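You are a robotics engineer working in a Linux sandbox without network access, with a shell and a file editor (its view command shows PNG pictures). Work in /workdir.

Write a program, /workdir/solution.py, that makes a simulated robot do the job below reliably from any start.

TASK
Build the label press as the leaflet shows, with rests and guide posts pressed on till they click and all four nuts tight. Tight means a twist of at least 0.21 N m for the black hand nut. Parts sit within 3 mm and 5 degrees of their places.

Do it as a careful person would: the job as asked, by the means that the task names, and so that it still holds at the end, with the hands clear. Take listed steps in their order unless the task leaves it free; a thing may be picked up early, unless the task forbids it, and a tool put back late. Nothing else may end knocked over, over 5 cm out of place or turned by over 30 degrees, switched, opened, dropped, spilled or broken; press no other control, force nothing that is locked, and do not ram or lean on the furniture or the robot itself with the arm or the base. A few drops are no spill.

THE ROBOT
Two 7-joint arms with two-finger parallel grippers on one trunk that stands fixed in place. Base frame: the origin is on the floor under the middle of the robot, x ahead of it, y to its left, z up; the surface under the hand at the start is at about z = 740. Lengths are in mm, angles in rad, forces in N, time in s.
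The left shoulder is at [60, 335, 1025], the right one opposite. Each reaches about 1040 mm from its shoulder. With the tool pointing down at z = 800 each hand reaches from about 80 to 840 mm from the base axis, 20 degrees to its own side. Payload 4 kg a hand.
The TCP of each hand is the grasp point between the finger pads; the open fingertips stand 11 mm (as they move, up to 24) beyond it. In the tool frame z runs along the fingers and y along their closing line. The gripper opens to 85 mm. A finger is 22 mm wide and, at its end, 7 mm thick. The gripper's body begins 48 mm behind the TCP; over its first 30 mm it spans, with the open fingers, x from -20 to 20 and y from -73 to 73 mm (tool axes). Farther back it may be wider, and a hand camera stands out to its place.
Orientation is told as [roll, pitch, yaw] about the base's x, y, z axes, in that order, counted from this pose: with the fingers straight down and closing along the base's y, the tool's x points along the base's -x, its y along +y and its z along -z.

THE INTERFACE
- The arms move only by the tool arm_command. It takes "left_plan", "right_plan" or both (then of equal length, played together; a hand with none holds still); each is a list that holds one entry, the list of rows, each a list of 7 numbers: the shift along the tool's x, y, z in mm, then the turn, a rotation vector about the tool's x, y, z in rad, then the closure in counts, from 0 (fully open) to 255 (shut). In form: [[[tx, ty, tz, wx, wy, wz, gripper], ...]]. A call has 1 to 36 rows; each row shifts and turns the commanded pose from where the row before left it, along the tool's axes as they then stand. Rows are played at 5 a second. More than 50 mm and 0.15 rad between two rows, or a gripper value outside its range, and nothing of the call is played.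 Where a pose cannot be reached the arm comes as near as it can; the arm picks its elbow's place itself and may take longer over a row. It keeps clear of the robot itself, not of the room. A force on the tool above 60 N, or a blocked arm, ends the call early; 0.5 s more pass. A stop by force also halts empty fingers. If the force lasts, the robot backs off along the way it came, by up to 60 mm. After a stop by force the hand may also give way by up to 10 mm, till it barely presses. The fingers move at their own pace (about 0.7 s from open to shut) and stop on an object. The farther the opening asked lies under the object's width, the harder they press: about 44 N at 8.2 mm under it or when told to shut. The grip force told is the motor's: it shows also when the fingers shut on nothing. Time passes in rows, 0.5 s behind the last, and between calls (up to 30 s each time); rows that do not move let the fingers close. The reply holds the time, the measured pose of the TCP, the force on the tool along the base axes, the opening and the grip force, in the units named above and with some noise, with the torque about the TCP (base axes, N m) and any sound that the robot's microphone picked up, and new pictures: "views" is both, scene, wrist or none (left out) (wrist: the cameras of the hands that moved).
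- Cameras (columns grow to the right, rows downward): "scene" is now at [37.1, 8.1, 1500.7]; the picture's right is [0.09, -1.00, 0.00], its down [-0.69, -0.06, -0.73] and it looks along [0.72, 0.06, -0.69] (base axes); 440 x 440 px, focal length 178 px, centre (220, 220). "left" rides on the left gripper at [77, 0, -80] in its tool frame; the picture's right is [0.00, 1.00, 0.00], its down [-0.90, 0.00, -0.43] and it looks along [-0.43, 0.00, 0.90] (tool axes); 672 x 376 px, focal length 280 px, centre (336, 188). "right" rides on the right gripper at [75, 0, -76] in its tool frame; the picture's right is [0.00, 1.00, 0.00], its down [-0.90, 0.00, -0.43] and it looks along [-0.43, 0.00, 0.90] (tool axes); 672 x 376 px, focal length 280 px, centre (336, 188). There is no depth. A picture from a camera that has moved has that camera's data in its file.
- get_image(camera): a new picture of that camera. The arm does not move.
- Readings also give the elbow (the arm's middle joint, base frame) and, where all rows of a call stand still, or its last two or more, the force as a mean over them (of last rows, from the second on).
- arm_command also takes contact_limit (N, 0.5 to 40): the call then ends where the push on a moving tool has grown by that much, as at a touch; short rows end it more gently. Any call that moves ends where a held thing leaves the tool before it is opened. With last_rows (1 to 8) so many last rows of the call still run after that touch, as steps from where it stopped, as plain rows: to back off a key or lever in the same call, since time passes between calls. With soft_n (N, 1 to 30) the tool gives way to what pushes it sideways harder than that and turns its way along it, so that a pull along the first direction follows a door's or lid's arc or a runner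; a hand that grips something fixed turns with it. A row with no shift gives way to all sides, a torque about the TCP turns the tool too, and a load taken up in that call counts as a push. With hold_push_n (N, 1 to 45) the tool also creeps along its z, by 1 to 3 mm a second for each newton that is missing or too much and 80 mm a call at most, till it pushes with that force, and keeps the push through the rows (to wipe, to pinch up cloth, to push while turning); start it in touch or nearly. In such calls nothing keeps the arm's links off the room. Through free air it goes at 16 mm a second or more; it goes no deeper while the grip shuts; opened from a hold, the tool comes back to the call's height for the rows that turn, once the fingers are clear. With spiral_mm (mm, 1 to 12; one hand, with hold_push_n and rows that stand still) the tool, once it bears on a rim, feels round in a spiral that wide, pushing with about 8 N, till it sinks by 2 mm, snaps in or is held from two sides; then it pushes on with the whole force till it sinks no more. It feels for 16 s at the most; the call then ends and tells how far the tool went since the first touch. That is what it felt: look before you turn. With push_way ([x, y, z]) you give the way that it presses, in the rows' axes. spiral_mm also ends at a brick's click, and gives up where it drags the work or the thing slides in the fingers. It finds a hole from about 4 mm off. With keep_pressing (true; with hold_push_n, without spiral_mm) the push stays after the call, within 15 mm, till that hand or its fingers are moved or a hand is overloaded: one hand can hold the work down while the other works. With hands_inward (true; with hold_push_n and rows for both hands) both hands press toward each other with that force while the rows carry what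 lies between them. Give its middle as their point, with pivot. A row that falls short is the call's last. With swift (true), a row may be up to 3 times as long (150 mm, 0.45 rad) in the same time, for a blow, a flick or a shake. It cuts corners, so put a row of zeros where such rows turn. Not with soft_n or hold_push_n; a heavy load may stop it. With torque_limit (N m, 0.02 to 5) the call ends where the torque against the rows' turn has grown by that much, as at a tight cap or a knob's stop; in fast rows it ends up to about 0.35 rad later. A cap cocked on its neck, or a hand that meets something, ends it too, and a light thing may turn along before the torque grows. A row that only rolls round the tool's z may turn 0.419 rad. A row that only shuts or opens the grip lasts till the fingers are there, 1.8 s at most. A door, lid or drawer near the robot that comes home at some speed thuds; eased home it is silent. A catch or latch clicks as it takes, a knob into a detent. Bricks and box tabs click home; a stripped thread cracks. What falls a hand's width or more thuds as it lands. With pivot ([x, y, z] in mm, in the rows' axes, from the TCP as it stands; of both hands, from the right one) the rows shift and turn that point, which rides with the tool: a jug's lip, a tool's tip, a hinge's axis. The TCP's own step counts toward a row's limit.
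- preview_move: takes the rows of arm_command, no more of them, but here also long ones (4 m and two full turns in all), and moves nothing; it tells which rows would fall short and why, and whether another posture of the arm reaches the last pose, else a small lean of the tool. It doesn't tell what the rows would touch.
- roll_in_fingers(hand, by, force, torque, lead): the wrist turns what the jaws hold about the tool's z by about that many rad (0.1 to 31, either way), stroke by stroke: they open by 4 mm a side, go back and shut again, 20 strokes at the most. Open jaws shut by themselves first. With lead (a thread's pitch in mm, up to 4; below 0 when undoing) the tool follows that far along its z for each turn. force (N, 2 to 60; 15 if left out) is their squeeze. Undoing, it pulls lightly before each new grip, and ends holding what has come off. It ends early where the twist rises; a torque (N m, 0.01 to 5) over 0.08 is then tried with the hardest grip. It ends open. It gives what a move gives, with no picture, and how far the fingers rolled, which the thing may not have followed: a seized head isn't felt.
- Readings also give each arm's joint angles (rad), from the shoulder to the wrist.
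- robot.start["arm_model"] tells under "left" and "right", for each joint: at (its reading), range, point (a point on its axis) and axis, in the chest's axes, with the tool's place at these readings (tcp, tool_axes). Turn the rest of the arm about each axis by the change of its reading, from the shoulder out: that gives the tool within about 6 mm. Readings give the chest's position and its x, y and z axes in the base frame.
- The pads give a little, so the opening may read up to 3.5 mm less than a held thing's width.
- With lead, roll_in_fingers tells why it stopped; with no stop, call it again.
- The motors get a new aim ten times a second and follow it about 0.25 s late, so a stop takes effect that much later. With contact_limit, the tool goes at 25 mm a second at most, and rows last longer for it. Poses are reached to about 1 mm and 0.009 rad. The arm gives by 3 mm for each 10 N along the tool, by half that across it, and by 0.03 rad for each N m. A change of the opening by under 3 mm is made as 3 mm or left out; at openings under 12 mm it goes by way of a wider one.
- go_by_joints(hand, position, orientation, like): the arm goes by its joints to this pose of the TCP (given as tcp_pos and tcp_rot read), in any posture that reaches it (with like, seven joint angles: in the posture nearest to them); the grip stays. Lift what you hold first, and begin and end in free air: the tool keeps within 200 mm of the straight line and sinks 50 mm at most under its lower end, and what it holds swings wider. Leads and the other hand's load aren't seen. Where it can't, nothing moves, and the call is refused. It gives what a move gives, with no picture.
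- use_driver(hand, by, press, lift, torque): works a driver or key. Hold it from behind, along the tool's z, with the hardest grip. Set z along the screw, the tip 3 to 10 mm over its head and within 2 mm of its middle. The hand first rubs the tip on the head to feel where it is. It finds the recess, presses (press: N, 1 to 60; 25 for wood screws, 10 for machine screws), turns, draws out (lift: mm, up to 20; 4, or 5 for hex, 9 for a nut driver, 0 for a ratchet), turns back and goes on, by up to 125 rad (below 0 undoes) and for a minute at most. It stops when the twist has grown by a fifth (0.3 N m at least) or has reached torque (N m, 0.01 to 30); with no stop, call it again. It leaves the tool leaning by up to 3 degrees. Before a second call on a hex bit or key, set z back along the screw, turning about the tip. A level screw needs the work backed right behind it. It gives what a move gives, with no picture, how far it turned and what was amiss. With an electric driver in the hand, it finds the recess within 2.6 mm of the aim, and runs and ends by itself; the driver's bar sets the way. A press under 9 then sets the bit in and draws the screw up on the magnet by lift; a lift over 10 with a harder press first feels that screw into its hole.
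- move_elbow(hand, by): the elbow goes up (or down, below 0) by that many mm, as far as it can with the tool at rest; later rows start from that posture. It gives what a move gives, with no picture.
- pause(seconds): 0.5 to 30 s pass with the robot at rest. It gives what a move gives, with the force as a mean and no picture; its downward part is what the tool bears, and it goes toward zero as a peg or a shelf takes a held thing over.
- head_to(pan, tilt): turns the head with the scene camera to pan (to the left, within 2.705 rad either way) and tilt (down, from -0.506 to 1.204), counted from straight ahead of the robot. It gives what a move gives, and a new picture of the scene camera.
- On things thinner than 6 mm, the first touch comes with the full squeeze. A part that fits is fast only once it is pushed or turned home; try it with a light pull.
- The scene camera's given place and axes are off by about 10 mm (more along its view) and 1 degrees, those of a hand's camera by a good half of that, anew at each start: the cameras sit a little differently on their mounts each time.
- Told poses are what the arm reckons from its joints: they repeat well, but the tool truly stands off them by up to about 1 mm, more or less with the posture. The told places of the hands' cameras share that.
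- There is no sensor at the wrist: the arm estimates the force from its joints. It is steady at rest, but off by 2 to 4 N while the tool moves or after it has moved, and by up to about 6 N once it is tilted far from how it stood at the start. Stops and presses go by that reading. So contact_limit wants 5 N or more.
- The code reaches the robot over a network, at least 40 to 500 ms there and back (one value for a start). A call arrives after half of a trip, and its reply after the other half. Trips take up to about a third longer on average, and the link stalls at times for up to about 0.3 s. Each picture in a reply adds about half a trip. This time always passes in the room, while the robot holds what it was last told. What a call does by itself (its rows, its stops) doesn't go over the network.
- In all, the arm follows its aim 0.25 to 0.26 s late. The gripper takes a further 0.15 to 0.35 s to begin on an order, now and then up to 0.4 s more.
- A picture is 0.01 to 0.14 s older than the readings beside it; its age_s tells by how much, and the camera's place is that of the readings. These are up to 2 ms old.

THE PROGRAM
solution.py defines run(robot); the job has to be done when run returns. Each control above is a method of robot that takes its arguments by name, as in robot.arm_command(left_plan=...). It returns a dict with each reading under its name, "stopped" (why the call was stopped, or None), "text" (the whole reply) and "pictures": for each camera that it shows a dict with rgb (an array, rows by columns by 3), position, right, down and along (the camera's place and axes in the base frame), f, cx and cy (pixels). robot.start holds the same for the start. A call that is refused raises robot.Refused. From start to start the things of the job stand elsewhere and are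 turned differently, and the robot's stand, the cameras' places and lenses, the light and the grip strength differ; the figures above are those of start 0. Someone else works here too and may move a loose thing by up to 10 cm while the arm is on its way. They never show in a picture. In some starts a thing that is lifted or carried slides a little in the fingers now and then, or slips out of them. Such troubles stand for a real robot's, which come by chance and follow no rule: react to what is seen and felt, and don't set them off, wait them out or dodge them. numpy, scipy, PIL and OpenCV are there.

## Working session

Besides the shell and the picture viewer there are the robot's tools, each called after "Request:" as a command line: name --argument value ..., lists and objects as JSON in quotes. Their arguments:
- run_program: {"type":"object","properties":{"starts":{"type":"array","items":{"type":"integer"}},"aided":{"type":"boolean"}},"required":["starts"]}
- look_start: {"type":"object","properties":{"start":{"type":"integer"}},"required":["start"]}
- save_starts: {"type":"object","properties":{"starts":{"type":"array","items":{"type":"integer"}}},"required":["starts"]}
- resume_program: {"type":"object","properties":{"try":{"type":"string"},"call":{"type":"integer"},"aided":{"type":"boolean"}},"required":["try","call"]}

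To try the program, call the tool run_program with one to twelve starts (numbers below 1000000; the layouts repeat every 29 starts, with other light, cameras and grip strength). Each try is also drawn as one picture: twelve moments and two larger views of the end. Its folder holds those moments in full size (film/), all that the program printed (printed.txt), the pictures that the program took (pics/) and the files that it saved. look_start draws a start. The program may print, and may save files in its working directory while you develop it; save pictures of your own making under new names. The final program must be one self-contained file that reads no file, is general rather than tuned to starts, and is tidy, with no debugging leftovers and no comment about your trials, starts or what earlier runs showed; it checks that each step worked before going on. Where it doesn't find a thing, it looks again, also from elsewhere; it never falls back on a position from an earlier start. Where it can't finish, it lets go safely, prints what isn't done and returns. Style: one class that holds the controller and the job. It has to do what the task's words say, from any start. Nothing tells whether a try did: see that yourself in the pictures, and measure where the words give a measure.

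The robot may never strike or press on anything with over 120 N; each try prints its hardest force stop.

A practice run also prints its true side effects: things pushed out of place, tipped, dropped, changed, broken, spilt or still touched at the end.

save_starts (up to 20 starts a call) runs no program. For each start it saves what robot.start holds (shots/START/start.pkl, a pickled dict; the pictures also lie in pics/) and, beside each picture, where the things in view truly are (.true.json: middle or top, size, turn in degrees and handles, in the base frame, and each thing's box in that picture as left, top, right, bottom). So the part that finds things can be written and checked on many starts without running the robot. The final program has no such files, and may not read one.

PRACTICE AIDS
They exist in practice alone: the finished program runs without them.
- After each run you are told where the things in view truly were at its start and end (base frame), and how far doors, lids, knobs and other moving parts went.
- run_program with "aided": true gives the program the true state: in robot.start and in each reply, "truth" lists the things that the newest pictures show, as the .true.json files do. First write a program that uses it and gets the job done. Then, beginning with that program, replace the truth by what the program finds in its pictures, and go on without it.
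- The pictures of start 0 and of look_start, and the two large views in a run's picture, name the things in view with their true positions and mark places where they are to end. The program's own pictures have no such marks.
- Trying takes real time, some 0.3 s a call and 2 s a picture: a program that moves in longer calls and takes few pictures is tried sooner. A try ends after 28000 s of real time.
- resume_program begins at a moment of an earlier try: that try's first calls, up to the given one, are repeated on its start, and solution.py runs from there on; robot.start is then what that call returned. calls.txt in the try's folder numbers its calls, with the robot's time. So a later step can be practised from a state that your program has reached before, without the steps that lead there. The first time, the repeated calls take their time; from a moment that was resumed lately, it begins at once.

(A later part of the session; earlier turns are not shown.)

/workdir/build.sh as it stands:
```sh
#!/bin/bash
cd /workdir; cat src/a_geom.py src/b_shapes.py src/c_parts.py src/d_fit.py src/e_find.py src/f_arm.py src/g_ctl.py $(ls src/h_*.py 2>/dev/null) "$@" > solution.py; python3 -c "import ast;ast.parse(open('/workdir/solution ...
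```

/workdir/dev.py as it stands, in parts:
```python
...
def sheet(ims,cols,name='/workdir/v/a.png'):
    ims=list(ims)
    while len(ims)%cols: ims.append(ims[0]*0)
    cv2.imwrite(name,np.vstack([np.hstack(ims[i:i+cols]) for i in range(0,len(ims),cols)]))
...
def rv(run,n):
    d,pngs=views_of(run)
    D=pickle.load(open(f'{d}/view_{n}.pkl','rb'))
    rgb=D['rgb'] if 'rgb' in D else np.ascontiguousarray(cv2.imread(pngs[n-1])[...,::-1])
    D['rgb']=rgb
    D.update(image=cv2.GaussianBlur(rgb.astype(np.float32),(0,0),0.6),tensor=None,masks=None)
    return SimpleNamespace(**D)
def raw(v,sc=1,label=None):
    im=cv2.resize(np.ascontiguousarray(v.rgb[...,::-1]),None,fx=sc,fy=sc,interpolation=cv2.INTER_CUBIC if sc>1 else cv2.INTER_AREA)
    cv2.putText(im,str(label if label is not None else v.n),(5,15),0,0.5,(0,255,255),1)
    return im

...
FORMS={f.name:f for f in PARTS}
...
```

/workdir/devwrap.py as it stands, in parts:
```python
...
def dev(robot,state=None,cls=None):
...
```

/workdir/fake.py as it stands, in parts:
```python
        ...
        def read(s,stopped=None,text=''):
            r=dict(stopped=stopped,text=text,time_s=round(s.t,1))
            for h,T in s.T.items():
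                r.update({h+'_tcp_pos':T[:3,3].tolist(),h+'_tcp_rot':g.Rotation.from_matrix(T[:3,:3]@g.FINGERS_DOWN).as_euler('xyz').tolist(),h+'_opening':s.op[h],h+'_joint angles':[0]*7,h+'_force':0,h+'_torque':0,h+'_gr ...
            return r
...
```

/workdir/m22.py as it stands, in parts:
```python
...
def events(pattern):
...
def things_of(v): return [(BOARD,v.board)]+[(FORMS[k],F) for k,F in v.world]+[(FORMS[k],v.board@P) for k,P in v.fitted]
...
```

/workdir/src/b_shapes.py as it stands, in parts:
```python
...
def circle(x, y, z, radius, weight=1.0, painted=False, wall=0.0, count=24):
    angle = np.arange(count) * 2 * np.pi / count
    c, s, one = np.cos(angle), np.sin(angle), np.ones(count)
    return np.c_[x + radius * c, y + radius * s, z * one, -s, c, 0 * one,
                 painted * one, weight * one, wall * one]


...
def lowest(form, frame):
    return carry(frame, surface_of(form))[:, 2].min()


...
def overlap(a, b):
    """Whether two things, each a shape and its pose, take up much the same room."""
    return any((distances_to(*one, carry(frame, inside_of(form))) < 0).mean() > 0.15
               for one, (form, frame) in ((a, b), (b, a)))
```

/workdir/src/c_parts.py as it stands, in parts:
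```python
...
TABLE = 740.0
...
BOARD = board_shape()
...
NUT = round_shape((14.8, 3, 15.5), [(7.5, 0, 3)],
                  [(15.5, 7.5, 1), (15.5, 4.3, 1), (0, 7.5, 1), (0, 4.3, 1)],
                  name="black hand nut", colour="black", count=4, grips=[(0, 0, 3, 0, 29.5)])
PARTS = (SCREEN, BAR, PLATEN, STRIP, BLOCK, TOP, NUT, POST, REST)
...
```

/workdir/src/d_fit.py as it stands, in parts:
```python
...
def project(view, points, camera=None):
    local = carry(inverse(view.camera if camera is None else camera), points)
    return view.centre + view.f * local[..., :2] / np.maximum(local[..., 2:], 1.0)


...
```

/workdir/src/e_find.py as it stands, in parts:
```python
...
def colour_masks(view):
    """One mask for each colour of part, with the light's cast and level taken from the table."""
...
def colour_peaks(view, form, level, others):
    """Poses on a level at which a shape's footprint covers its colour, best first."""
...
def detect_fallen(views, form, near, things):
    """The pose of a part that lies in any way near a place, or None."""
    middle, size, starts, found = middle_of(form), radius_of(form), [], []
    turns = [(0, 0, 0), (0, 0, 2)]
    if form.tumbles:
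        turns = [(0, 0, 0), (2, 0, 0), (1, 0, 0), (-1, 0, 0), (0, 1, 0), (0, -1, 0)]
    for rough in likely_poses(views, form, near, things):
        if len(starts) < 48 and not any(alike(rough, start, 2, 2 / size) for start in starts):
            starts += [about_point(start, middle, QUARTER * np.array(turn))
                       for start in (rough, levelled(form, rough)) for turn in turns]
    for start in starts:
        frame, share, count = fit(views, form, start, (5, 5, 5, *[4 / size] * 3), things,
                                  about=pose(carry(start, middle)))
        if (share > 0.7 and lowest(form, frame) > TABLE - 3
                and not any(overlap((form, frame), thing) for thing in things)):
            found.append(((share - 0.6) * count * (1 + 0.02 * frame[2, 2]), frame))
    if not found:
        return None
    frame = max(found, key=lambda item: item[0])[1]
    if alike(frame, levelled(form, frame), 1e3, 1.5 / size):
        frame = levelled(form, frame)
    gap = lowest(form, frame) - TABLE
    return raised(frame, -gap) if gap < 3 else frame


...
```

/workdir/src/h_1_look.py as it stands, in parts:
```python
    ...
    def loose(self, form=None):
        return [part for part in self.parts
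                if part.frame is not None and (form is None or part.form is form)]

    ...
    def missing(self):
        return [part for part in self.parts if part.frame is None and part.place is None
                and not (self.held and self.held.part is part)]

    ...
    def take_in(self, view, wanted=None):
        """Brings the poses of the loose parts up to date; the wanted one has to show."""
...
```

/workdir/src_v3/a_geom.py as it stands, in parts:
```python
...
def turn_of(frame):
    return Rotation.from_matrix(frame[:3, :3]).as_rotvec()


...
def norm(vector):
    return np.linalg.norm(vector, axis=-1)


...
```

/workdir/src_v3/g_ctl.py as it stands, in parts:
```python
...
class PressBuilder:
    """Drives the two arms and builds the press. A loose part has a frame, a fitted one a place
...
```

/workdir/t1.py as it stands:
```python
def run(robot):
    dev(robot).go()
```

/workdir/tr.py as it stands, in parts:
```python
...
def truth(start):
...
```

```bash
cd /workdir && cat m15.py m22.py m23.py devwrap.py t_slip.py dev.py; ls runs | tail -30
```

```text
from tr import *
import sys
ims=[]
for s in (1,2,3,4,5,6,7,9,10,11,12,14):
    run=f'016_start{s}'; T=truth(s); row=[]
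    for n in (6,7,8,14,15,16):
        v=rv(run,n)
        for f,F in T:
            oth=[(BOARD,v.board)]+[(g,G) for g,G in T if G is not F]
            if not shows_whole(v,f,F,oth): continue
            G,sh,_=refit(v,f,F,5,oth); cs=colour_share(v,f,G,oth)
            pk=colour_peaks(v,f,TABLE+f.face,[(BOARD,v.board)])
            d=min([norm((p-F)[:2,3]) for p in pk],default=99)
            if sh<0.8 or cs<0.25 or d>6+0.15*radius_of(f):
                row.append(f'v{n} {f.name.split()[-1]} sh{sh:.2f} c{cs:.2f} d{d:.0f}')
                im=zoom(v,F[:3,3],max(22,1.3*radius_of(f)),220,[(f,G)]); cv2.putText(im,f's{s}',(5,35),0,0.5,(0,255,255),1); ims.append(im)
    print(s,len(T),row,flush=True)
sheet(ims[:30],6)
# the fallen-part detector on all close looks with truth
import sys,re,time
exec(open('/workdir/dev.py').read())
def events(pattern):
    out=[]
    for f in sorted(glob.glob(f'/workdir/runs/{pattern}/log.txt')):
        run=f.split('/')[-2]; seen=[]
        for l in open(f):
            m=re.match(r'closely (.*) \[\s*(\S+)\s+(\S+)\s+(\S+?)\s*\] views (\d+) -> (.*) cpu',l)
            if not m: continue
            name,p,n=m[1],np.array([float(m[2]),float(m[3]),float(m[4])]),int(m[5])
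            D=pickle.load(open(f'/workdir/runs/{run}/view_{n+1}.pkl','rb'))
            known=[F[:3,3]+F[:3,:3]@middle_of(FORMS[k]) for k,F in D['world']+[(k,D['board']@P) for k,P in D['fitted']] if k==name]
            T=[t for t in D.get('truth') or [] if t['name']==name and norm(np.array(t['centre'][:2])-p[:2])<70 and all(norm(k-t['centre'])>20 for k in known)]
            t=T[0] if T else None
            key=(name,t and t['tilt']//20,*(np.array(t['centre'] if t else p)//25).astype(int))
            if key in seen or (not t and sum(k[0]==name and k[1] is None for k in seen)>=3): continue
            seen.append(key); out.append((run,n,name,p,t))
    return out
def things_of(v): return [(BOARD,v.board)]+[(FORMS[k],F) for k,F in v.world]+[(FORMS[k],v.board@P) for k,P in v.fitted]
def one(e):
    run,n,name,p,t=e; views=[rv(run,n+k) for k in range(4)]; form=FORMS[name]; t0=time.process_time()
    F=detect_fallen(views,form,p,things_of(views[0])); dt=time.process_time()-t0
    s=f'{run} v{n} {name.split()[-1]:6s} true {t and (t["centre"],t["tilt"])} '
    if F is None: return (t is None),s+f'None {dt:.0f}s',F
    sh=fit(views,form,F,[1e-3]*6,things_of(views[0]),(1.5,))[1]
    mid=carry(F,(surface_of(form).min(0)+surface_of(form).max(0))/2); tl=np.degrees(tilt_of(F))
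    ok=t is not None and norm(mid-t['centre'])<4 and (abs(tl-t['tilt'])<8 or (form is PLATEN or form is STRIP) and abs(180-tl-t['tilt'])<8)
    return ok,s+f'got {mid.round()} tilt {tl:.0f} share {sh:.2f} {dt:.0f}s',F
if __name__=='__main__':
    from multiprocessing import Pool
    cv2.setNumThreads(1)
    E=[e for e in events(sys.argv[1]) if len(sys.argv)<3 or re.search(sys.argv[2],f'{e[0]} v{e[1]} {e[2]}')]
    with Pool(2) as P: R=P.map(one,E,1)
    for ok,s,F in R:
        if not ok or len(sys.argv)>3: print('ok ' if ok else 'BAD',s)
    print(sum(r[0] for r in R),'of',len(R),'min share',sorted(float(r[1].split('share ')[1][:4]) for r in R if r[0] and 'share' in r[1])[:8])
import sys
exec(open('/workdir/m22.py').read().split("if __name__")[0])
ims=[]
for a in sys.argv[1:]:
    run,n=a.split(':'); n=int(n); run=run if '_' in run else '019_start'+run
    e=[e for e in events(run) if e[1]==n][0]; _,_,name,p,t=e; form=FORMS[name]
    views=[rv(run,n+k) for k in range(4)]; th=things_of(views[0])
    R=likely_poses(views,form,p,th); F=detect_fallen(views,form,p,th)
    c=t['centre'] if t else p; r=max(25,1.7*radius_of(form))
    for v in views: ims.append(zoom(v,c,r,220,[(form,F)] if F is not None else []))
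    for k in (0,2):
        v=SimpleNamespace(**vars(views[k])); v.rgb=np.dstack([(stray_colour(v,form,th)*160).astype(np.uint8)]*3)
        ims.append(zoom(v,c,r,220,[(form,R[0])] if R else []))
sheet(ims,6)


# ================= development wrapper
import pickle as _pk, time as _time, os as _os, traceback as _tb
np.set_printoptions(precision=2,suppress=True,linewidth=200)
_FORMS={f.name:f for f in PARTS}
def _fmt(a):
    if isinstance(a,(float,np.floating)): return '%.2f'%a
    if isinstance(a,np.ndarray) and a.shape==(4,4): return '<%.1f %.1f %.1f | %.1f %.1f %.1f>'%(*a[:3,3],*np.degrees(Rotation.from_matrix(a[:3,:3]).as_euler('xyz')))
    return str(a)
_fit=fit; _last=[None]
def fit(*a,**k):
    r=_fit(*a,**k); _last[0]=(a[2],*r); return r
class Dev(PressBuilder):
    nview=0; ncall=0; KEEP=('aim','closure','mount','offset','board','board_home','edge','nview','ncall')
    def note(self,*a):
        with open('log.txt','a') as f: f.write(' '.join(_fmt(x) for x in a)+'\n')
    def say(self,*a):
        self.note(*a); print(' '.join(_fmt(x) for x in a))
    def call(self,control,**k):
        self.ncall+=1
        s=super().call(control,**k); r=self.reading
        hands=[h for h in SIDE if h+'_plan' in k or k.get('hand')==h] or list(SIDE)
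        extra=[l for l in r['text'].split('\n') if not l.startswith(('left_','right_','chest','head','time_s','left joints','right joints'))]
        for h in hands:
            T=self.tool(h); n=len(k[h+'_plan'][0]) if h+'_plan' in k else control
            A=self.aim[h]
            for row in k.get(h+'_plan',[[]])[0]: A=A@pose(row[:3],row[3:6])
            e=np.degrees(turn_of(T@inverse(A)))
            self.note(f"  #{self.ncall} {r['time_s']} {h[0]} {n} {np.round(T[:3,3],1)} hd {np.degrees(heading_of(T)):.0f} err {np.round((T-A)[:3,3],1)} {np.round(e,1)} F {r[h+'_force']} T {r[h+'_torque']} op {r[h+'_opening']}/{r[h+'_gripper_force']}",' '.join(extra)[:700])
        return s
    def look(self,hand):
        v=super().look(hand); self.ncall+=1; self.nview+=1; v.n=self.nview; v.hand=hand; v.call=self.ncall
        _pk.dump(dict({k:x for k,x in vars(v).items() if k not in('image','tensor','masks')},rgb=self._rgb,truth=self._truth,board=self.board,world=[(p.form.name,p.frame) for p in self.loose()],fitted=[(p.form.name,p.place) for p in self.fitted()],held=self.held and (self.held.part.form.name,self.held.held)),open(f'view_{self.nview}.pkl','wb'))
        self.note(f"  #{self.ncall} view {self.nview} {hand}")
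        return v
    def take_in(self,view,*a,**k):
        was=[p.frame for p in self.parts]; super().take_in(view,*a,**k)
        ch=[(p.form.name.split()[-1],None if w is None else w[:2,3].round().tolist(),None if p.frame is None else p.frame[:2,3].round().tolist()) for p,w in zip(self.parts,was) if (w is None)!=(p.frame is None) or (w is not None and norm((w-p.frame)[:3,3])>6)]
        if ch: self.note('  take_in',' '.join(f'{n}:{a}->{b}' for n,a,b in ch))
    def pick(self,plan):
        t=plan.part.frame@plan.tool
        self.note('pick',plan.part.form.name,plan.part.frame,plan.hand,'cost',plan.cost,'w',plan.width,plan.opening,'hd %.0f lean %.0f'%(np.degrees(heading_of(t)),180-np.degrees(tilt_of(t))))
        ok=super().pick(plan); self.note('picked',ok); return ok
    def see_held(self,view,plan):
        was=view.tool@plan.held
        _pk.dump((plan.part.form.name,was),open(f'held_{view.n}.pkl','wb'))
        try: return super().see_held(view,plan)
        finally:
            f=_last[0][1]; H=flat(*was[:3,3],heading_of(view.tool))
            self.note('  held',f,'share',_last[0][2],'moved',(inverse(H)@f)[:3,3],np.degrees(H[:3,:3].T@turn_of(f@inverse(was))))
    def see_board(self,view,*a,**k):
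        try: return super().see_board(view,*a,**k)
        finally: self.note('  board',_last[0][1],'share',*_last[0][2:])
    def sits(self,hand,form,place):
        n=self.nview; ok=super().sits(hand,form,place); seat,f,share,_=_last[0]
        self.note('check',ok,'views',self.nview-n,share,(inverse(seat)@f)[:3,3],np.degrees(turn_of(inverse(seat)@f))); return ok
    def put_on(self,plan,place,entry):
        t=super().put_on(plan,place,entry); self.note('put_on left',self.tool(plan.hand)[2,3]-t[2,3]); return t
    def touch(self,hand,goal,limit,*a):
        left=super().touch(hand,goal,limit,*a); self.note('  touch',limit,'left',left); return left
    def look_closely(self,part,point):
        t=_time.process_time(); super().look_closely(part,point)
        self.note('closely',part.form.name,np.array(point),'views',self.nview-3,'->',part.frame,'cpu',_time.process_time()-t)
    def find(self,part):
        self.note('find',part.form.name,part.last,'fallen',part.fallen); super().find(part); self.note('found',part.frame)
    def stand_up(self,part):
        self.note('stand_up',part.form.name,part.frame); super().stand_up(part)
    def put_down(self,plan,spot):
        self.note('put_down',plan.part.form.name,spot,plan.hand,'w',plan.width,'tool',spot@inverse(plan.held)); super().put_down(plan,spot)
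    def slide_board(self,goal):
        self.note('slide',self.board,'->',goal); super().slide_board(goal); self.note('slid',self.board)
    def save(self,i):
        D={k:getattr(self,k) for k in self.KEEP if hasattr(self,k)}
        D['parts']=[(p.form.name,{k:x for k,x in vars(p).items() if k!='form'}) for p in self.parts]
        _pk.dump(D,open(f'state_{i}.pkl','wb'))
    def load(self,D):
        D=dict(D); self.held=None; self.clicked=False; self.edge=510.
        for k,x in D.items(): setattr(self,k,[SimpleNamespace(**{'form':_FORMS[n],'last':None,'fallen':False,**d}) for n,d in x] if k=='parts' else x)
        if 'board_home' not in D: self.board_home=self.board
    first=0; last=99
    def steps(self):
        def wrapped(i,name,step):
            tries=[0]
            def go():
                if not tries[0]: self.save(i); self.note('=== step',i,name,'after call',self.ncall,'t',self.reading['time_s'])
                tries[0]+=1
                try: step()
                except Exception as e:
                    self.say('TROUBLE step',i,repr(e)); self.note(_tb.format_exc()); raise
                self.save(i+1)
            return go
        return [(name,wrapped(i,name,step)) for i,(name,step) in enumerate(super().steps()) if self.first<=i<=self.last]
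    def clear_hands(self):
        self.note('clear_hands')
        try: super().clear_hands()
        except Exception as e:
            self.say('TROUBLE clearing',repr(e)); self.note(_tb.format_exc()); raise
    def go(self,first=0,last=99):
        self.first,self.last=first,last; self.build(); self.say('calls',self.ncall,'t',self.reading['time_s'])
class _Spy:
    def __init__(self,robot): self._r=robot
    def __getattr__(self,k): return getattr(self._r,k)
    def get_image(self,camera):
        r=self._r.get_image(camera=camera); self.owner._rgb=r['pictures'][camera]['rgb']; self.owner._truth=r.get('truth'); return r
def dev(robot,state=None,cls=None):
    spy=_Spy(robot)
    if state is not None:
        import base64
        D=_pk.loads(base64.b64decode(state))
        st=dict(robot.start); st['pictures']={h:dict(position=[0,0,0],right=[1,0,0],down=[0,1,0],along=[0,0,1]) for h in SIDE}; spy.start=st
    b=(cls or Dev)(spy); spy.owner=b
    if state is not None: b.load(D)
    return b
import inspect as _insp
class Slippy(Dev):
    """lets go of the carried part at a random row"""
    P=0.6; rng=None; streak=0
    def call(self,control,**k):
        if self.rng is None: self.rng=np.random.default_rng(int(abs(self.reading['left_tcp_pos'][0]*977+self.reading['right_tcp_pos'][1]*131+SEED*7919)))
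        fn=[f.function for f in _insp.stack(0)[1:5]]
        if self.held and 'bring' in fn and 'put_down' not in fn and control=='arm_command':
            if self.streak<1 and self.rng.random()<self.P:
                self.streak+=1
                h=self.held.hand; rows=[list(r) for r in k[h+'_plan'][0]]
                i=int(self.rng.integers(1,len(rows))); rows=rows[:i+3]
                for r in rows[i:]: r[6]=closure_for(self.held.width+10)
                self.note('INJECT',self.held.part.form.name,'row',i,'of',len(k[h+'_plan'][0]))
                super().call(control,**{h+'_plan':[rows]}); self.closure[h]=closure_for(self.held.width+10)
                return 'the held thing left the tool'
            self.streak=0
        return super().call(control,**k)
    def attempt(self,step):
        seen=[]
        def guarded():
            try: step()
            except RuntimeError as e:
                if 'slipped' not in str(e) and str(e) in seen: raise KeyError(str(e))
                seen.append(str(e)); raise
        try: super().attempt(guarded)
        except (KeyError,RuntimeError) as e:
            self.say('GIVEN UP',e); self.clear_hands()
            self.parts=[p for p in self.parts if p.place is not None or (p.frame is not None and tilt_of(p.frame)<0.05)]
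            self.gave=getattr(self,'gave',0)+1
            if self.gave>2: raise
    def tighten(self,plan,tool):
        if FAST:
            self.held=None; self.call("roll_in_fingers",hand=plan.hand,by=4,lead=1.25,torque=0.3); self.aim[plan.hand]=self.tool(plan.hand); self.closure[plan.hand]=closure_for(self.opening(plan.hand))
            self.play({plan.hand:[raised(self.aim[plan.hand],z) for z in (10,40,70)]}); self.settle(plan.hand); self.travel(plan.hand,raised(tool,60)); return True
        return super().tighten(plan,tool)
SEED=0; FAST=False
def run(robot):
    dev(robot,cls=Slippy).go()
import pickle,os
for f in ['a_geom','b_shapes','c_parts','d_fit','e_find']:
    if os.path.exists(f'/workdir/src/{f}.py'): exec(compile(open(f'/workdir/src/{f}.py').read(),f,'exec'))
np.set_printoptions(precision=2,suppress=True,linewidth=170)
R0=np.diag([-1.,1.,-1.])
def campose(pic):
    R=np.array([pic['right'],pic['down'],pic['along']]).T; u,_,vt=np.linalg.svd(R); return pose(pic['position'],u@vt)
def toolpose(last,hand): return pose(last[hand+'_tcp_pos'],Rotation.from_euler('xyz',last[hand+'_tcp_rot']).as_matrix()@R0)
def mount(hand,start=0):
    st=pickle.load(open(f'/workdir/shots/{start}/start.pkl','rb')); return inverse(toolpose(st,hand))@campose(st['pictures'][hand])
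def mkview(pic,last,hand,fix=np.eye(4)):
    R=np.array([pic['right'],pic['down'],pic['along']]).T; u,_,vt=np.linalg.svd(R)
    told=pose(pic['position'],u@vt)
    tool=toolpose(last,hand) if hand+'_tcp_pos' in last else told@inverse(mount(hand))
    return SimpleNamespace(rgb=pic['rgb'],image=cv2.GaussianBlur(pic['rgb'].astype(np.float32),(0,0),0.6),told=told,camera=told@fix,f=pic['f'],centre=np.array([pic['cx'],pic['cy']])-0.5,tool=tool,opening=last.get(hand+'_opening',85),grain=4.0,hand=hand,tensor=None,masks=None)
def lv(d,n,hand,fix=np.eye(4)):
    p=pickle.load(open(f'/workdir/runs/{d}/pic_{n}.pkl','rb')); return mkview(p['pic'],p['last'],hand,fix)
def draw(view,items,sc=2,others=(),crop=None,grip=False):
    im=cv2.resize(np.ascontiguousarray(view.rgb[...,::-1]),None,fx=sc,fy=sc,interpolation=cv2.INTER_CUBIC)
    allp=[]
    for form,frame in items:
        m=match_edges(view,form,frame,others,1.5)
        if not len(m.points): continue
        px=project(view,carry(frame,m.points)); allp.append(px)
        for p,w,o in zip(px,m.weights,m.offsets):
            cv2.circle(im,tuple(((p+0.5)*sc*16-8).astype(int)),16,(255,0,255) if w>0 and abs(o)<1 else (0,0,255),-1,cv2.LINE_AA,4)
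    if grip:
        for b in gripper_shape(view.opening).boxes[1:]:
            e=np.vstack([rectangle(*b[:4],b[4],step=1),rectangle(*b[:4],b[5],step=1),uprights(*b,step=1)])
            for p in project(view,carry(view.tool,e[:,:3])):
                if abs(p).max()<2000: cv2.circle(im,tuple(((p+0.5)*sc).astype(int)),0,(0,255,255),-1)
    if crop and allp:
        p=np.vstack(allp)*sc; c=(p.min(0)+p.max(0))/2; r=max(p.max(0)-p.min(0))/2+15
        M=np.array([[crop/2/r,0,crop/2-c[0]*crop/2/r],[0,crop/2/r,crop/2-c[1]*crop/2/r]])
        im=cv2.warpAffine(im,M,(crop,crop),flags=cv2.INTER_LINEAR)
    elif crop: im=np.zeros((crop,crop,3),np.uint8)
    return im
def sheet(ims,cols,name='/workdir/v/a.png'):
    ims=list(ims)
    while len(ims)%cols: ims.append(ims[0]*0)
    cv2.imwrite(name,np.vstack([np.hstack(ims[i:i+cols]) for i in range(0,len(ims),cols)]))
_line=line
def frozen(build):
    """keeps the sample counts of the first build"""
    counts=[]
    def run(D):
        global line
        i=[0]
        def ln(a,b,weight=1.0,painted=False,step=3.0):
            if i[0]>=len(counts): counts.append(len(_line(a,b,weight,painted,step)))
            n=counts[i[0]]; i[0]+=1
            return _line(a,b,weight,painted,norm(np.array(b,float)-a)/n)
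        line=ln
        try: return build(D)
        finally: line=_line
    return run

import glob,json
def views_of(run):
    d=f'/workdir/runs/{run}'
    pngs=[p for p in sorted(glob.glob(d+'/pics/*.png')) if not os.path.basename(p).startswith('000_')]
    return d,pngs
def rv(run,n):
    d,pngs=views_of(run)
    D=pickle.load(open(f'{d}/view_{n}.pkl','rb'))
    rgb=D['rgb'] if 'rgb' in D else np.ascontiguousarray(cv2.imread(pngs[n-1])[...,::-1])
    D['rgb']=rgb
    D.update(image=cv2.GaussianBlur(rgb.astype(np.float32),(0,0),0.6),tensor=None,masks=None)
    return SimpleNamespace(**D)
def raw(v,sc=1,label=None):
    im=cv2.resize(np.ascontiguousarray(v.rgb[...,::-1]),None,fx=sc,fy=sc,interpolation=cv2.INTER_CUBIC if sc>1 else cv2.INTER_AREA)
    cv2.putText(im,str(label if label is not None else v.n),(5,15),0,0.5,(0,255,255),1)
    return im

def offline(run,i):
    """the controller with a saved state and no robot"""
    G={}; exec(compile(open('/workdir/solution.py').read(),'solution.py','exec'),G)
    b=G['Dev'].__new__(G['Dev']); b.load(pickle.load(open(f'/workdir/runs/{run}/state_{i}.pkl','rb'))); b.note=lambda *a: print(*[G['_fmt'](x) for x in a])
    return SimpleNamespace(**G),b
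FORMS={f.name:f for f in PARTS}
def zoom(v,point,r,size=400,items=()):
    c=project(v,np.array(point,float)); k=size/2/r
    M=np.array([[k,0,size/2-k*c[0]],[0,k,size/2-k*c[1]]])
    im=cv2.warpAffine(np.ascontiguousarray(v.rgb[...,::-1]),M,(size,size),flags=cv2.INTER_CUBIC)
    for form,F in items:
        e,px,n=visible_edges(v,form,F)
        for p in px: cv2.circle(im,tuple(((p*k+M[:,2])*16).astype(int)),14,(255,255,0),-1,cv2.LINE_AA,4)
    cv2.putText(im,str(v.n),(5,15),0,0.5,(0,255,255),1)
    return im
def held_of(run,n):
    name,F=pickle.load(open(f'/workdir/runs/{run}/held_{n}.pkl','rb')); return FORMS[name],F
016_start11
016_start12
016_start14
016_start2
016_start3
016_start4
016_start5
016_start6
016_start7
016_start9
017_start1
017_start12
017_start3
017_start4
017_start7
017_start9
018_start1
018_start3
018_start7
018_start9
019_start100
019_start101
019_start102
019_start103
019_start104
019_start105
019_start106
019_start107
019_start108
019_start109
```

```bash
cd /workdir && cat tr.py; diff src_v3/e_find.py src/e_find.py | head -60; OMP_NUM_THREADS=1 timeout 500 python3 m15.py
```

```text
from dev import *
def truth(start):
    out=[]
    for f in glob.glob(f'/workdir/shots/{start%29}/pics/*.true.json'):
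        d=json.load(open(f)); d=d if isinstance(d,list) else d['things']
        for t in d:
            if t['name'] in FORMS and not any(n==t['name'] and norm(np.array(t['centre'][:2])-c)<3 for n,c,_ in out):
                F=flat(*t['centre'][:2],TABLE,rad(t['yaw']+90))
                if 'screen' in t['name']: F=F@pose((-17,0,0))
                out.append((t['name'],np.array(t['centre'][:2]),F))
    return [(FORMS[n],F) for n,_,F in out]
def nviews(run): return sorted(int(p.split('_')[-1][:-4]) for p in glob.glob(f'/workdir/runs/{run}/view_*.pkl'))
11c11
<         yellow = (r > 0.95 * g) & (r < 1.7 * g) & (b < 0.62 * g) & (b < 0.5 * r) & (g > 0.25)
---
>         yellow = (r > 0.85 * g) & (r < 1.7 * g) & (b < 0.62 * g) & (b < 0.5 * r) & (g > 0.25)
21,22c21,22
<             "red": (r > 1.9 * g) & (r > 0.45),
<             "black": (grey & (g < 0.75)) | ((np.maximum(r, g) < 0.25) & (r < 1.2 * g)),
---
>             "red": (r > 1.9 * g) & (r > 0.15),
>             "black": (grey & (g < 0.75)) | ((np.maximum(r, g) < 0.3) & (r < 1.2 * g)),
30c30
<     points = surface_of(getattr(form, "coloured", form))
---
>     points = surface_of(body_of(form))
40c40,42
<     return [thing for thing in things if colour_share(view, *thing, colour=form.colour) > 0.25]
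---
>     """The pieces of the things that show in a shape's colour."""
>     return [(piece, frame) for other, frame in things for piece in pieces_of(other)
>             if colour_share(view, piece, frame, colour=form.colour) > 0.25]
64c66
<         core = hidden(getattr(form, "coloured", form), carry(flat(0, 0, 0, -yaw), below),
---
>         core = hidden(body_of(form), carry(flat(0, 0, 0, -yaw), below),
97,102d98
< def overlap(a, b):
<     """Whether two things, each a shape and its pose, take up the same room."""
<     return any(distance_to(*one, carry(frame, 0.8 * surface_of(form) + 0.2 * middle_of(form))) < -0.5
<                for one, (form, frame) in ((a, b), (b, a)))
< 
< 
127c123
<     return cv2.GaussianBlur(cv2.morphologyEx(mask, cv2.MORPH_CLOSE, np.ones((15, 15))), (0, 0), 1.5)
---
>     return cv2.GaussianBlur(cv2.morphologyEx(mask, cv2.MORPH_CLOSE, np.ones((5, 5))), (0, 0), 1.5)
130,131c126,127
< def colour_poses(views, form, near, things):
<     """Poses of any tilt near a place in which a shape has its colour in all views, best first.
---
> def likely_poses(views, form, near, things):
>     """Poses of any tilt near a place that suit a shape's colour and edges, best first.
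134,140c130,145
<     chance, count = np.random.default_rng(0), 20000
<     body = chance.choice(surface_of(getattr(form, "coloured", form)) - middle_of(form), 80)
< 
<     def worth(places, turns):
<         points = body @ turns.transpose(0, 2, 1) + places[:, None]
<         colour = sum(pick_up(mask, project(view, points)) for view, mask in zip(views, masks))
<         return (colour / len(views) - 0.2 * np.maximum(TABLE - points[..., 2], 0)).mean(1)
---
>     chance, count, middle = np.random.default_rng(0), 20000, middle_of(form)
>     body = chance.choice(inside_of(form), 60) - middle
>     edges = chance.choice(form.edges, 80, False, form.edges[:, 7] / form.edges[:, 7].sum())
> 
>     def worth(places, turns, with_edges):
>         axes, places = turns.transpose(0, 2, 1), places[:, None]
>         points, total = body @ axes + places, 0
>         for view, mask in zip(views, masks):
>             total += pick_up(mask, project(view, points)).mean(1)
>             if with_edges:
1 15 ['v6 nut sh0.92 c0.46 d11', 'v7 post sh0.94 c0.22 d2', 'v14 nut sh0.93 c0.46 d10']
2 15 ['v6 nut sh0.92 c0.39 d9', 'v14 nut sh0.94 c0.45 d12']
3 14 ['v6 nut sh0.92 c0.42 d80']
4 15 ['v6 nut sh0.92 c0.46 d478', 'v6 nut sh0.92 c0.49 d523', 'v7 post sh0.92 c0.24 d2']
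5 15 ['v6 nut sh0.92 c0.42 d455', 'v7 post sh0.95 c0.25 d1', 'v14 nut sh0.92 c0.42 d11', 'v14 nut sh0.94 c0.43 d10']
6 15 ['v6 nut sh0.94 c0.45 d97', 'v6 nut sh0.92 c0.47 d56']
7 15 ['v7 post sh0.78 c0.31 d0', 'v14 nut sh0.92 c0.47 d9', 'v15 post sh0.80 c0.58 d2']
9 15 ['v6 nut sh0.93 c0.47 d94', 'v7 rest sh0.73 c0.32 d1', 'v7 post sh0.97 c0.25 d2']
10 15 ['v6 post sh0.95 c0.24 d2', 'v6 nut sh0.93 c0.42 d11', 'v7 post sh0.91 c0.24 d2', 'v14 nut sh0.93 c0.45 d11']
11 15 ['v6 nut sh0.87 c0.43 d11']
12 15 ['v6 nut sh0.94 c0.48 d80']
14 15 ['v6 nut sh0.93 c0.46 d43', 'v14 nut sh0.93 c0.44 d10']
```

```bash
cd /workdir && cat > m24.py <<'E'
from tr import *
ims=[]
for run,n in (('016_start4',6),('016_start5',14)):
    v=rv(run,n); ims.append(raw(v)); m=colour_masks(v)['black']; im=np.dstack([(m*255).astype(np.uint8)]*3)
    for p in colour_peaks(v,NUT,TABLE+NUT.face,[(BOARD,v.board)]): cv2.circle(im,tuple(project(v,p[:3,3]).astype(int)),10,(0,0,255),1)
    ims.append(im)
sheet(ims,2)
E
python3 m24.py
```

```text
(no output)
```

View /workdir/v/a.png

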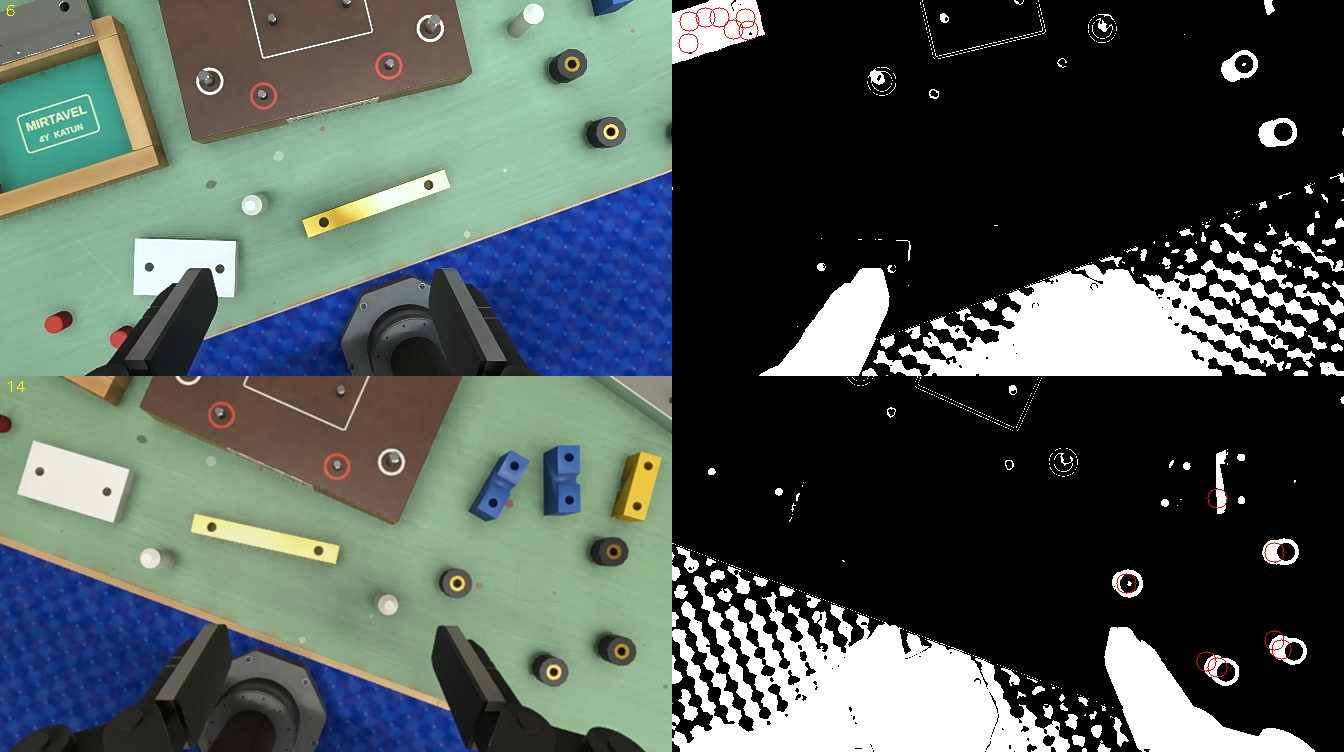

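```bash
cd /workdir && cat > m25.py <<'E'
# replay of the survey's take_in on recorded views
import sys,time
exec(open('/workdir/tr.py').read().replace('from dev import *',open('/workdir/dev.py').read()))
for f in ('f_arm',): exec(open(f'/workdir/src/{f}.py').read())
exec(''.join(open(f'/workdir/src/{f}.py').read() for f in ('g_ctl','h_1_look')))
def one(run):
    s=int(run.split('start')[1]); T=truth(s) if glob.glob(f'/workdir/shots/{s%29}') else []
    b=PressBuilder.__new__(PressBuilder); b.held=None
    b.parts=[SimpleNamespace(form=form, frame=None, place=None, last=None, fallen=False) for form in PARTS for _ in range(form.count)]
    t0=time.process_time(); log=[]
    for n in (6,7,8,14,15,16):
        v=rv(run,n); b.board=v.board; k=len(b.missing()); b.take_in(v); log.append(k-len(b.missing()))
    bad=[(p.form.name,p.frame[:2,3].round()) for p in b.loose() if T and sum(f is p.form for f,F in T)==p.form.count and min(norm((F-p.frame)[:2,3]) for f,F in T if f is p.form)>4]
    return f'{run} {log} missing {[p.form.name for p in b.missing()]} bad {bad} {time.process_time()-t0:.0f}s'
if __name__=='__main__':
    from multiprocessing import Pool
    cv2.setNumThreads(1)
    runs=[os.path.basename(r) for g in sys.argv[1:] for r in sorted(glob.glob('/workdir/runs/'+g))]
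    with Pool(2) as P:
        for r in P.imap(one,runs): print(r,flush=True)
E
OMP_NUM_THREADS=1 python3 m25.py '016_*' '019_*'; ls shots | tr '\n' ' '
```

```text
016_start1 [5, 1, 1, 4, 4, 1] missing [] bad [] 9s
016_start10 [5, 2, 1, 4, 3, 1] missing [] bad [] 10s
016_start11 [4, 3, 1, 5, 2, 1] missing [] bad [] 10s
016_start12 [5, 1, 1, 5, 3, 1] missing [] bad [] 9s
016_start14 [5, 1, 1, 4, 3, 2] missing [] bad [] 9s
016_start2 [5, 2, 1, 4, 2, 2] missing [] bad [] 9s
016_start3 [3, 3, 1, 5, 2, 1] missing ['black hand nut'] bad [] 9s
016_start4 [4, 2, 1, 3, 5, 1] missing [] bad [] 8s
016_start5 [5, 1, 1, 5, 2, 2] missing [] bad [] 8s
016_start6 [4, 2, 1, 6, 2, 1] missing [] bad [] 10s
016_start7 [6, 2, 1, 3, 3, 1] missing [] bad [] 9s
016_start9 [4, 1, 1, 5, 3, 1] missing ['red rubber rest'] bad [] 8s
019_start100 [5, 3, 1, 2, 4, 1] missing [] bad [] 9s
019_start101 [5, 1, 1, 5, 3, 1] missing [] bad [] 9s
019_start102 [6, 1, 1, 5, 2, 1] missing [] bad [] 9s
019_start103 [4, 1, 1, 5, 3, 1] missing ['red rubber rest'] bad [] 9s
019_start104 [4, 2, 1, 4, 4, 1] missing [] bad [] 9s
019_start105 [5, 1, 1, 5, 2, 1] missing ['red rubber rest'] bad [] 9s
019_start106 [4, 2, 1, 5, 3, 1] missing [] bad [] 10s
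019_start107 [6, 1, 1, 4, 3, 1] missing [] bad [] 9s
019_start108 [4, 2, 1, 4, 4, 1] missing [] bad [] 9s
019_start109 [4, 2, 1, 6, 2, 1] missing [] bad [] 10s
0 1 10 11 12 13 14 15 16 17 18 19 2 20 21 22 23 24 25 26 27 28 3 4 5 6 7 8 9 
```

```bash
cd /workdir && python3 m23.py 101:138 && grep -n "closely hinge" runs/019_start101/log.txt runs/018_start*/log.txt | cut -c1-220
```

```text
runs/019_start101/log.txt:759:closely hinge bar [ 846.67 -304.87  755.  ] views 138 -> <846.6 -307.8 741.1 | 0.4 1.2 5.5> cpu 5.02
runs/018_start7/log.txt:335:closely hinge bar [858.82 262.01 755.  ] views 53 -> <846.6 306.3 776.0 | -180.0 0.0 -179.6> cpu 4.45
runs/018_start9/log.txt:353:closely hinge bar [ 854.77 -308.92  755.  ] views 47 -> <852.8 -308.9 740.8 | -0.1 1.6 -8.8> cpu 4.66
```

View /workdir/v/a.png

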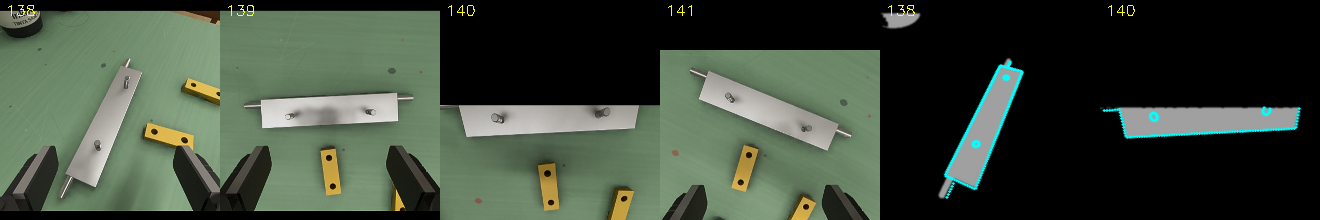

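```bash
cd /workdir && cat > m26.py <<'E'
import sys
exec(open('/workdir/m22.py').read().split("if __name__")[0])
run,n=sys.argv[1].split(':'); n=int(n); run=run if '_' in run else '019_start'+run
e=[e for e in events(run) if e[1]==n][0]; _,_,name,p,t=e; form=FORMS[name]; print(t)
views=[rv(run,n+k) for k in range(4)]; th=things_of(views[0])
_f=fit
def fit(views,form,start,*a,**k):
    F,sh,c=_f(views,form,start,*a,**k)
    print(start[:3,3].round(),np.degrees(turn_of(start)).round(),'->',F[:3,3].round(1),np.degrees(turn_of(F)).round(1),'%.2f %.0f low %.1f'%(sh,c,lowest(form,F)),[x[0].name for x in th if overlap((form,F),x)]); return F,sh,c
print(detect_fallen(views,form,p,th))
E
python3 m26.py 101:138 | head -30
```

```text
{'name': 'hinge bar', 'centre': [847.0, -308.0, 759.0], 'size': [248.0, 42.0, 37.0], 'yaw': -84.0, 'tilt': 0, 'foot_top_z': [740.0, 777.0]}
[ 846. -307.  739.] [-1.  2.  6.] -> [ 846.6 -307.8  737.4] [0.2 1.4 5.4] 0.92 706 low 736.4 []
[ 846. -307.  739.] [  -3.   -2. -174.] -> [ 846.5 -307.5  737.4] [  -2.8   -0.2 -174.6] 0.80 684 low 736.6 []
[ 846. -307.  739.] [0. 0. 6.] -> [ 846.6 -307.8  737.4] [0.3 1.2 5.5] 0.92 706 low 736.3 []
[ 846. -307.  739.] [  -0.    0. -174.] -> [ 846.6 -307.5  737.4] [  -2.6   -0.2 -174.6] 0.80 684 low 736.7 []
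[ 847. -307.  741.] [ 1. -3.  5.] -> [ 846.7 -307.9  737.4] [0.5 1.  5.5] 0.92 706 low 736.2 []
[ 847. -307.  741.] [   4.    2. -175.] -> [ 846.6 -307.5  737.4] [  -2.1   -0.1 -174.6] 0.80 684 low 736.8 []
[ 847. -307.  740.] [ 0. -0.  5.] -> [ 846.6 -307.8  737.4] [0.3 1.2 5.5] 0.92 706 low 736.3 []
[ 847. -307.  740.] [   0.    0. -175.] -> [ 846.6 -307.5  737.4] [  -2.5   -0.2 -174.6] 0.80 684 low 736.7 []
[ 847. -308.  741.] [-2. -3.  5.] -> [ 846.7 -307.9  737.4] [0.4 1.  5.5] 0.91 708 low 736.3 []
[ 847. -308.  741.] [   4.   -3. -175.] -> [ 846.6 -307.5  737.4] [  -2.1   -0.3 -174.6] 0.80 684 low 736.7 []
[ 847. -308.  741.] [ 0. -0.  5.] -> [ 846.7 -307.8  737.4] [0.3 1.2 5.5] 0.92 706 low 736.3 []
[ 847. -308.  741.] [   0.    0. -175.] -> [ 846.6 -307.5  737.4] [  -2.5   -0.2 -174.6] 0.80 684 low 736.7 []
[ 847. -308.  741.] [  -1.    2. -175.] -> [ 846.6 -307.5  737.4] [  -2.7   -0.1 -174.6] 0.80 684 low 736.7 []
[ 847. -308.  741.] [1. 1. 5.] -> [ 846.6 -307.8  737.4] [0.4 1.2 5.5] 0.92 706 low 736.3 []
[ 847. -308.  741.] [  -0.    0. -175.] -> [ 846.6 -307.5  737.4] [  -2.6   -0.2 -174.6] 0.80 684 low 736.7 []
[ 847. -308.  741.] [0. 0. 5.] -> [ 846.7 -307.8  737.4] [0.3 1.2 5.5] 0.92 706 low 736.3 []
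[ 845. -309.  741.] [ -13.   -1. -174.] -> [ 846.4 -307.5  737.4] [  -3.8   -0.2 -174.5] 0.80 684 low 736.5 []
[ 845. -309.  741.] [-1.  8.  5.] -> [ 846.6 -307.7  737.4] [0.2 1.6 5.4] 0.92 706 low 736.3 []
[ 846. -309.  741.] [   0.    0. -175.] -> [ 846.6 -307.5  737.4] [  -2.5   -0.2 -174.6] 0.80 684 low 736.7 []
[ 846. -309.  741.] [ 0. -0.  5.] -> [ 846.7 -307.9  737.4] [0.4 1.1 5.5] 0.92 706 low 736.2 []
[ 845. -309.  741.] [ -14.    1. -174.] -> [ 846.4 -307.6  737.5] [  -3.9   -0.  -174.5] 0.80 683 low 736.3 []
[ 845. -309.  741.] [1. 9. 6.] -> [ 846.6 -307.8  737.4] [0.2 1.6 5.4] 0.92 706 low 736.3 []
[ 846. -309.  741.] [   0.    0. -174.] -> [ 846.6 -307.5  737.4] [  -2.6   -0.2 -174.6] 0.80 684 low 736.7 []
[ 846. -309.  741.] [ 0. -0.  6.] -> [ 846.7 -307.9  737.4] [0.4 1.1 5.5] 0.92 706 low 736.2 []
[ 846. -307.  740.] [  -5.    0. -174.] -> [ 846.5 -307.5  737.4] [  -3.1   -0.2 -174.6] 0.80 684 low 736.7 []
[ 846. -307.  740.] [0. 3. 5.] -> [ 846.6 -307.8  737.4] [0.3 1.4 5.4] 0.92 706 low 736.3 []
[ 846. -307.  740.] [   0.    0. -175.] -> [ 846.6 -307.5  737.4] [  -2.6   -0.2 -174.6] 0.80 684 low 736.7 []
[ 846. -307.  740.] [ 0. -0.  5.] -> [ 846.6 -307.8  737.4] [0.3 1.2 5.5] 0.92 706 low 736.3 []
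[ 847. -309.  741.] [   6.    2. -175.] -> [ 846.6 -307.5  737.4] [  -1.9   -0.1 -174.6] 0.80 682 low 736.9 []
```

```bash
cd /workdir && sed -i 's/lowest(form, frame) > TABLE - 3$/lowest(form, frame) > TABLE - 5/' src/e_find.py && grep -n "TABLE - 5" src/e_find.py && OMP_NUM_THREADS=1 python3 m22.py '019_*' && cat fake.py | head -150
```

```text
190:        if (share > 0.7 and lowest(form, frame) > TABLE - 5
64 of 64 min share [0.59, 0.72, 0.73, 0.77, 0.78, 0.78, 0.79, 0.8]
# offline stand-in: perfect arms and perfect sight; checks the flow, the row limits and collisions along the ways
import sys,os,pickle,time,warnings; warnings.simplefilter('ignore')
import numpy as np
from types import SimpleNamespace as NS
def make(start,slips=(),topple=None,verbose=False):
    G={}; exec(compile(open('/workdir/solution.py').read(),'solution.py','exec'),G); g=NS(**G)
    D=pickle.load(open(f'/workdir/runs/016_start{start}/state_2.pkl','rb'))
    class Refused(Exception): pass
    class R:
        def __init__(s):
            s.Refused=Refused; s.T={h:g.tool_pose((560,400*d,950),0,g.LEAN) for h,d in g.SIDE.items()}; s.op={h:85. for h in g.SIDE}; s.t=0; s.n=0; s.worst={}
            s.start=s.read(); s.start['pictures']={h:dict(position=[0,0,0],right=[1,0,0],down=[0,1,0],along=[0,0,1]) for h in g.SIDE}
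        def read(s,stopped=None,text=''):
            r=dict(stopped=stopped,text=text,time_s=round(s.t,1))
            for h,T in s.T.items():
                r.update({h+'_tcp_pos':T[:3,3].tolist(),h+'_tcp_rot':g.Rotation.from_matrix(T[:3,:3]@g.FINGERS_DOWN).as_euler('xyz').tolist(),h+'_opening':s.op[h],h+'_joint angles':[0]*7,h+'_force':0,h+'_torque':0,h+'_gripper_force':0})
            return r
        def go_by_joints(s,hand,position,orientation,like):
            s.T[hand]=g.pose(position,g.Rotation.from_euler('xyz',orientation).as_matrix()@g.FINGERS_DOWN); return s.read()
        def roll_in_fingers(s,hand,**k): s.op[hand]=44.; return s.read('rose to the torque','fingers rolled: 20')
        def arm_command(s,**k):
            b=s.b; text=''; s.n+=1
            plans={h:k[h+'_plan'][0] for h in g.SIDE if h+'_plan' in k}
            assert len({len(p) for p in plans.values()})==1
            for h,rows in plans.items():
                assert 1<=len(rows)<=36
                fn=[f.function for f in __import__('inspect').stack(0)[1:9]]
                if rows[0][6]==255 and s.op[h]!=0:
                    if 'grasp' in fn: s.op[h]=s.plan.width
                    elif 'slide_board' in fn: s.op[h]=19. if b.filled(g.pose((-70,105.5,0))) else 10.
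                    elif not b.held: s.op[h]=0
                elif rows[0][6]<255: s.op[h]=float(np.interp(rows[0][6],(0,50,100,150,200,255),(85,68.3,52.4,35.2,18.4,0)))
                things=b.things(but=b.held and b.held.part) if b.board is not None else []
                pts=g.points_of(things) if things else None
                for i,r in enumerate(rows):
                    assert np.linalg.norm(r[:3])<=50 and (np.linalg.norm(r[3:6])<=0.15 or (np.linalg.norm(r[3:5])<1e-6 and np.linalg.norm(r[:3])<1e-6 and abs(r[5])<0.419)),(fn,i,r)
                    s.T[h]=s.T[h]@g.pose(r[:3],r[3:6]); s.t+=0.2
                    if g.stretch(h,s.T[h])>725: print('  far',fn[2:6],g.stretch(h,s.T[h]),s.T[h][:3,3].round())
                    if pts is not None and not {'slide_board','press_on'}&set(fn) and 'touch' not in fn:
                        near=pts[g.norm(pts-s.T[h][:3,3])<200]
                        d=g.distance_to(g.hand_shape(round(s.op[h])),s.T[h],near[::2]) if len(near) else 99
                        if b.held and 'bring' in fn and len(near) and i>1: d=min(d,g.distance_to(b.held.part.form,s.T[h]@b.held.held,near))
                        if d<0.5 and not ({'let_go','set_jaws'}&set(fn) and i<3): print('  close',round(d,1),fn[2:7],i,len(rows),s.T[h][:3,3].round())
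                    if b.held and 'bring' in fn and i==len(rows)//2:
                        s.carries=getattr(s,'carries',0)+1
                        if s.carries in slips:
                            F=s.T[h]@b.held.held; F=g.flat(*F[:3,3],g.yaw_of(F))@g.pose(turn=topple or (0,0,0)); f=b.held.part.form
                            onb=g.distance_to(g.BOARD,b.board,np.array([[*F[:2,3],750]]))<15
                            b.held.part.true=g.raised(F,(g.BOARD_TOP if onb else g.TABLE)-g.lowest(f,F)); s.op[h]=0
                            return s.read('the held thing left the tool')
                if 'press_on' in fn and 'touch' in fn: text='heard: snap'
            return s.read(None,text)
    r=R()
    class B(g.Dev):
        def note(s,*a):
            if verbose and not str(a[0]).startswith((' ','Trace')): print(*[g._fmt(x) for x in a])
        def save(s,i): pass
        def look(s,hand): return NS(tool=s.tool(hand),n=0)
        def take_in(s,*a): pass
        def see_board(s,*a): return s.board
        def see_held(s,view,plan): return view.tool@plan.held
        def sits(s,hand,form,place): return True
        def grasp(s,plan): r.plan=plan; return super().grasp(plan)
        def put_down(s,plan,spot): plan.part.true=spot; super().put_down(plan,spot)
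        def find(s,part):
            s.look_at('left' if part.last[1]>0 else 'right',part.last,290); s.look_round(part.last); part.frame=part.true; part.fallen=False
    b=B(r); r.b=b; b.load(D); b.aim=dict(r.T)
    for p in b.parts:
        if p.frame is None: p.frame=g.flat(600,0,g.TABLE) if p.form is g.STRIP else g.flat(755,-458,g.TABLE)
    return g,b,r
if __name__=='__main__':
    os.chdir('/tmp'); a=sys.argv
    g,b,r=make(int(a[1]),eval(a[2]) if len(a)>2 else (),eval(a[3]) if len(a)>3 else None,len(a)>4)
    t=time.time(); b.go(1,99); print('cpu',round(time.time()-t), 'carries',r.carries)
```

```bash
cd /workdir && ./build.sh devwrap.py t1.py && export OMP_NUM_THREADS=1 && (python3 fake.py 1 '(3,9)' '(1.57,0,0)' > /tmp/f1.txt 2>&1 & python3 fake.py 3 '(1,6,12,16,20)' '(0,1.57,0)' > /tmp/f2.txt 2>&1; wait); tail -20 /tmp/f1.txt /tmp/f2.txt | cut -c1-200
```

```text
tail: option used in invalid context -- 2
```

```bash
cd /workdir && for f in /tmp/f1.txt /tmp/f2.txt; do tail -n 20 $f | cut -c1-200; done
```

```text
TROUBLE step 3 RuntimeError('the red rubber rest slipped out of the fingers')
TROUBLE step 6 RuntimeError('the blue bearing block slipped out of the fingers')
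The press is built.
calls 391 t 649.60
cpu 36 carries 24
TROUBLE step 1 RuntimeError('the white platen slipped out of the fingers')
TROUBLE step 1 RuntimeError('the white platen slipped out of the fingers')
  close -2.2 ['play', 'bring', 'put_down', 'put_down', 'put_down'] 2 21 [604. -40. 818.]
TROUBLE step 1 RuntimeError('the white platen slipped out of the fingers')
TROUBLE step 1 RuntimeError('the white platen slipped out of the fingers')
TROUBLE step 1 RuntimeError('the white platen slipped out of the fingers')
TROUBLE step 1 RuntimeError('a part keeps falling over')
Stopped: a part keeps falling over. Not done: fit a white platen, fit a red rubber rest, fit a red rubber rest, fit a white guide post, fit a white guide post, fit a blue bearing block, fit a blue bea
calls 537 t 1158.00
cpu 43 carries 32
```

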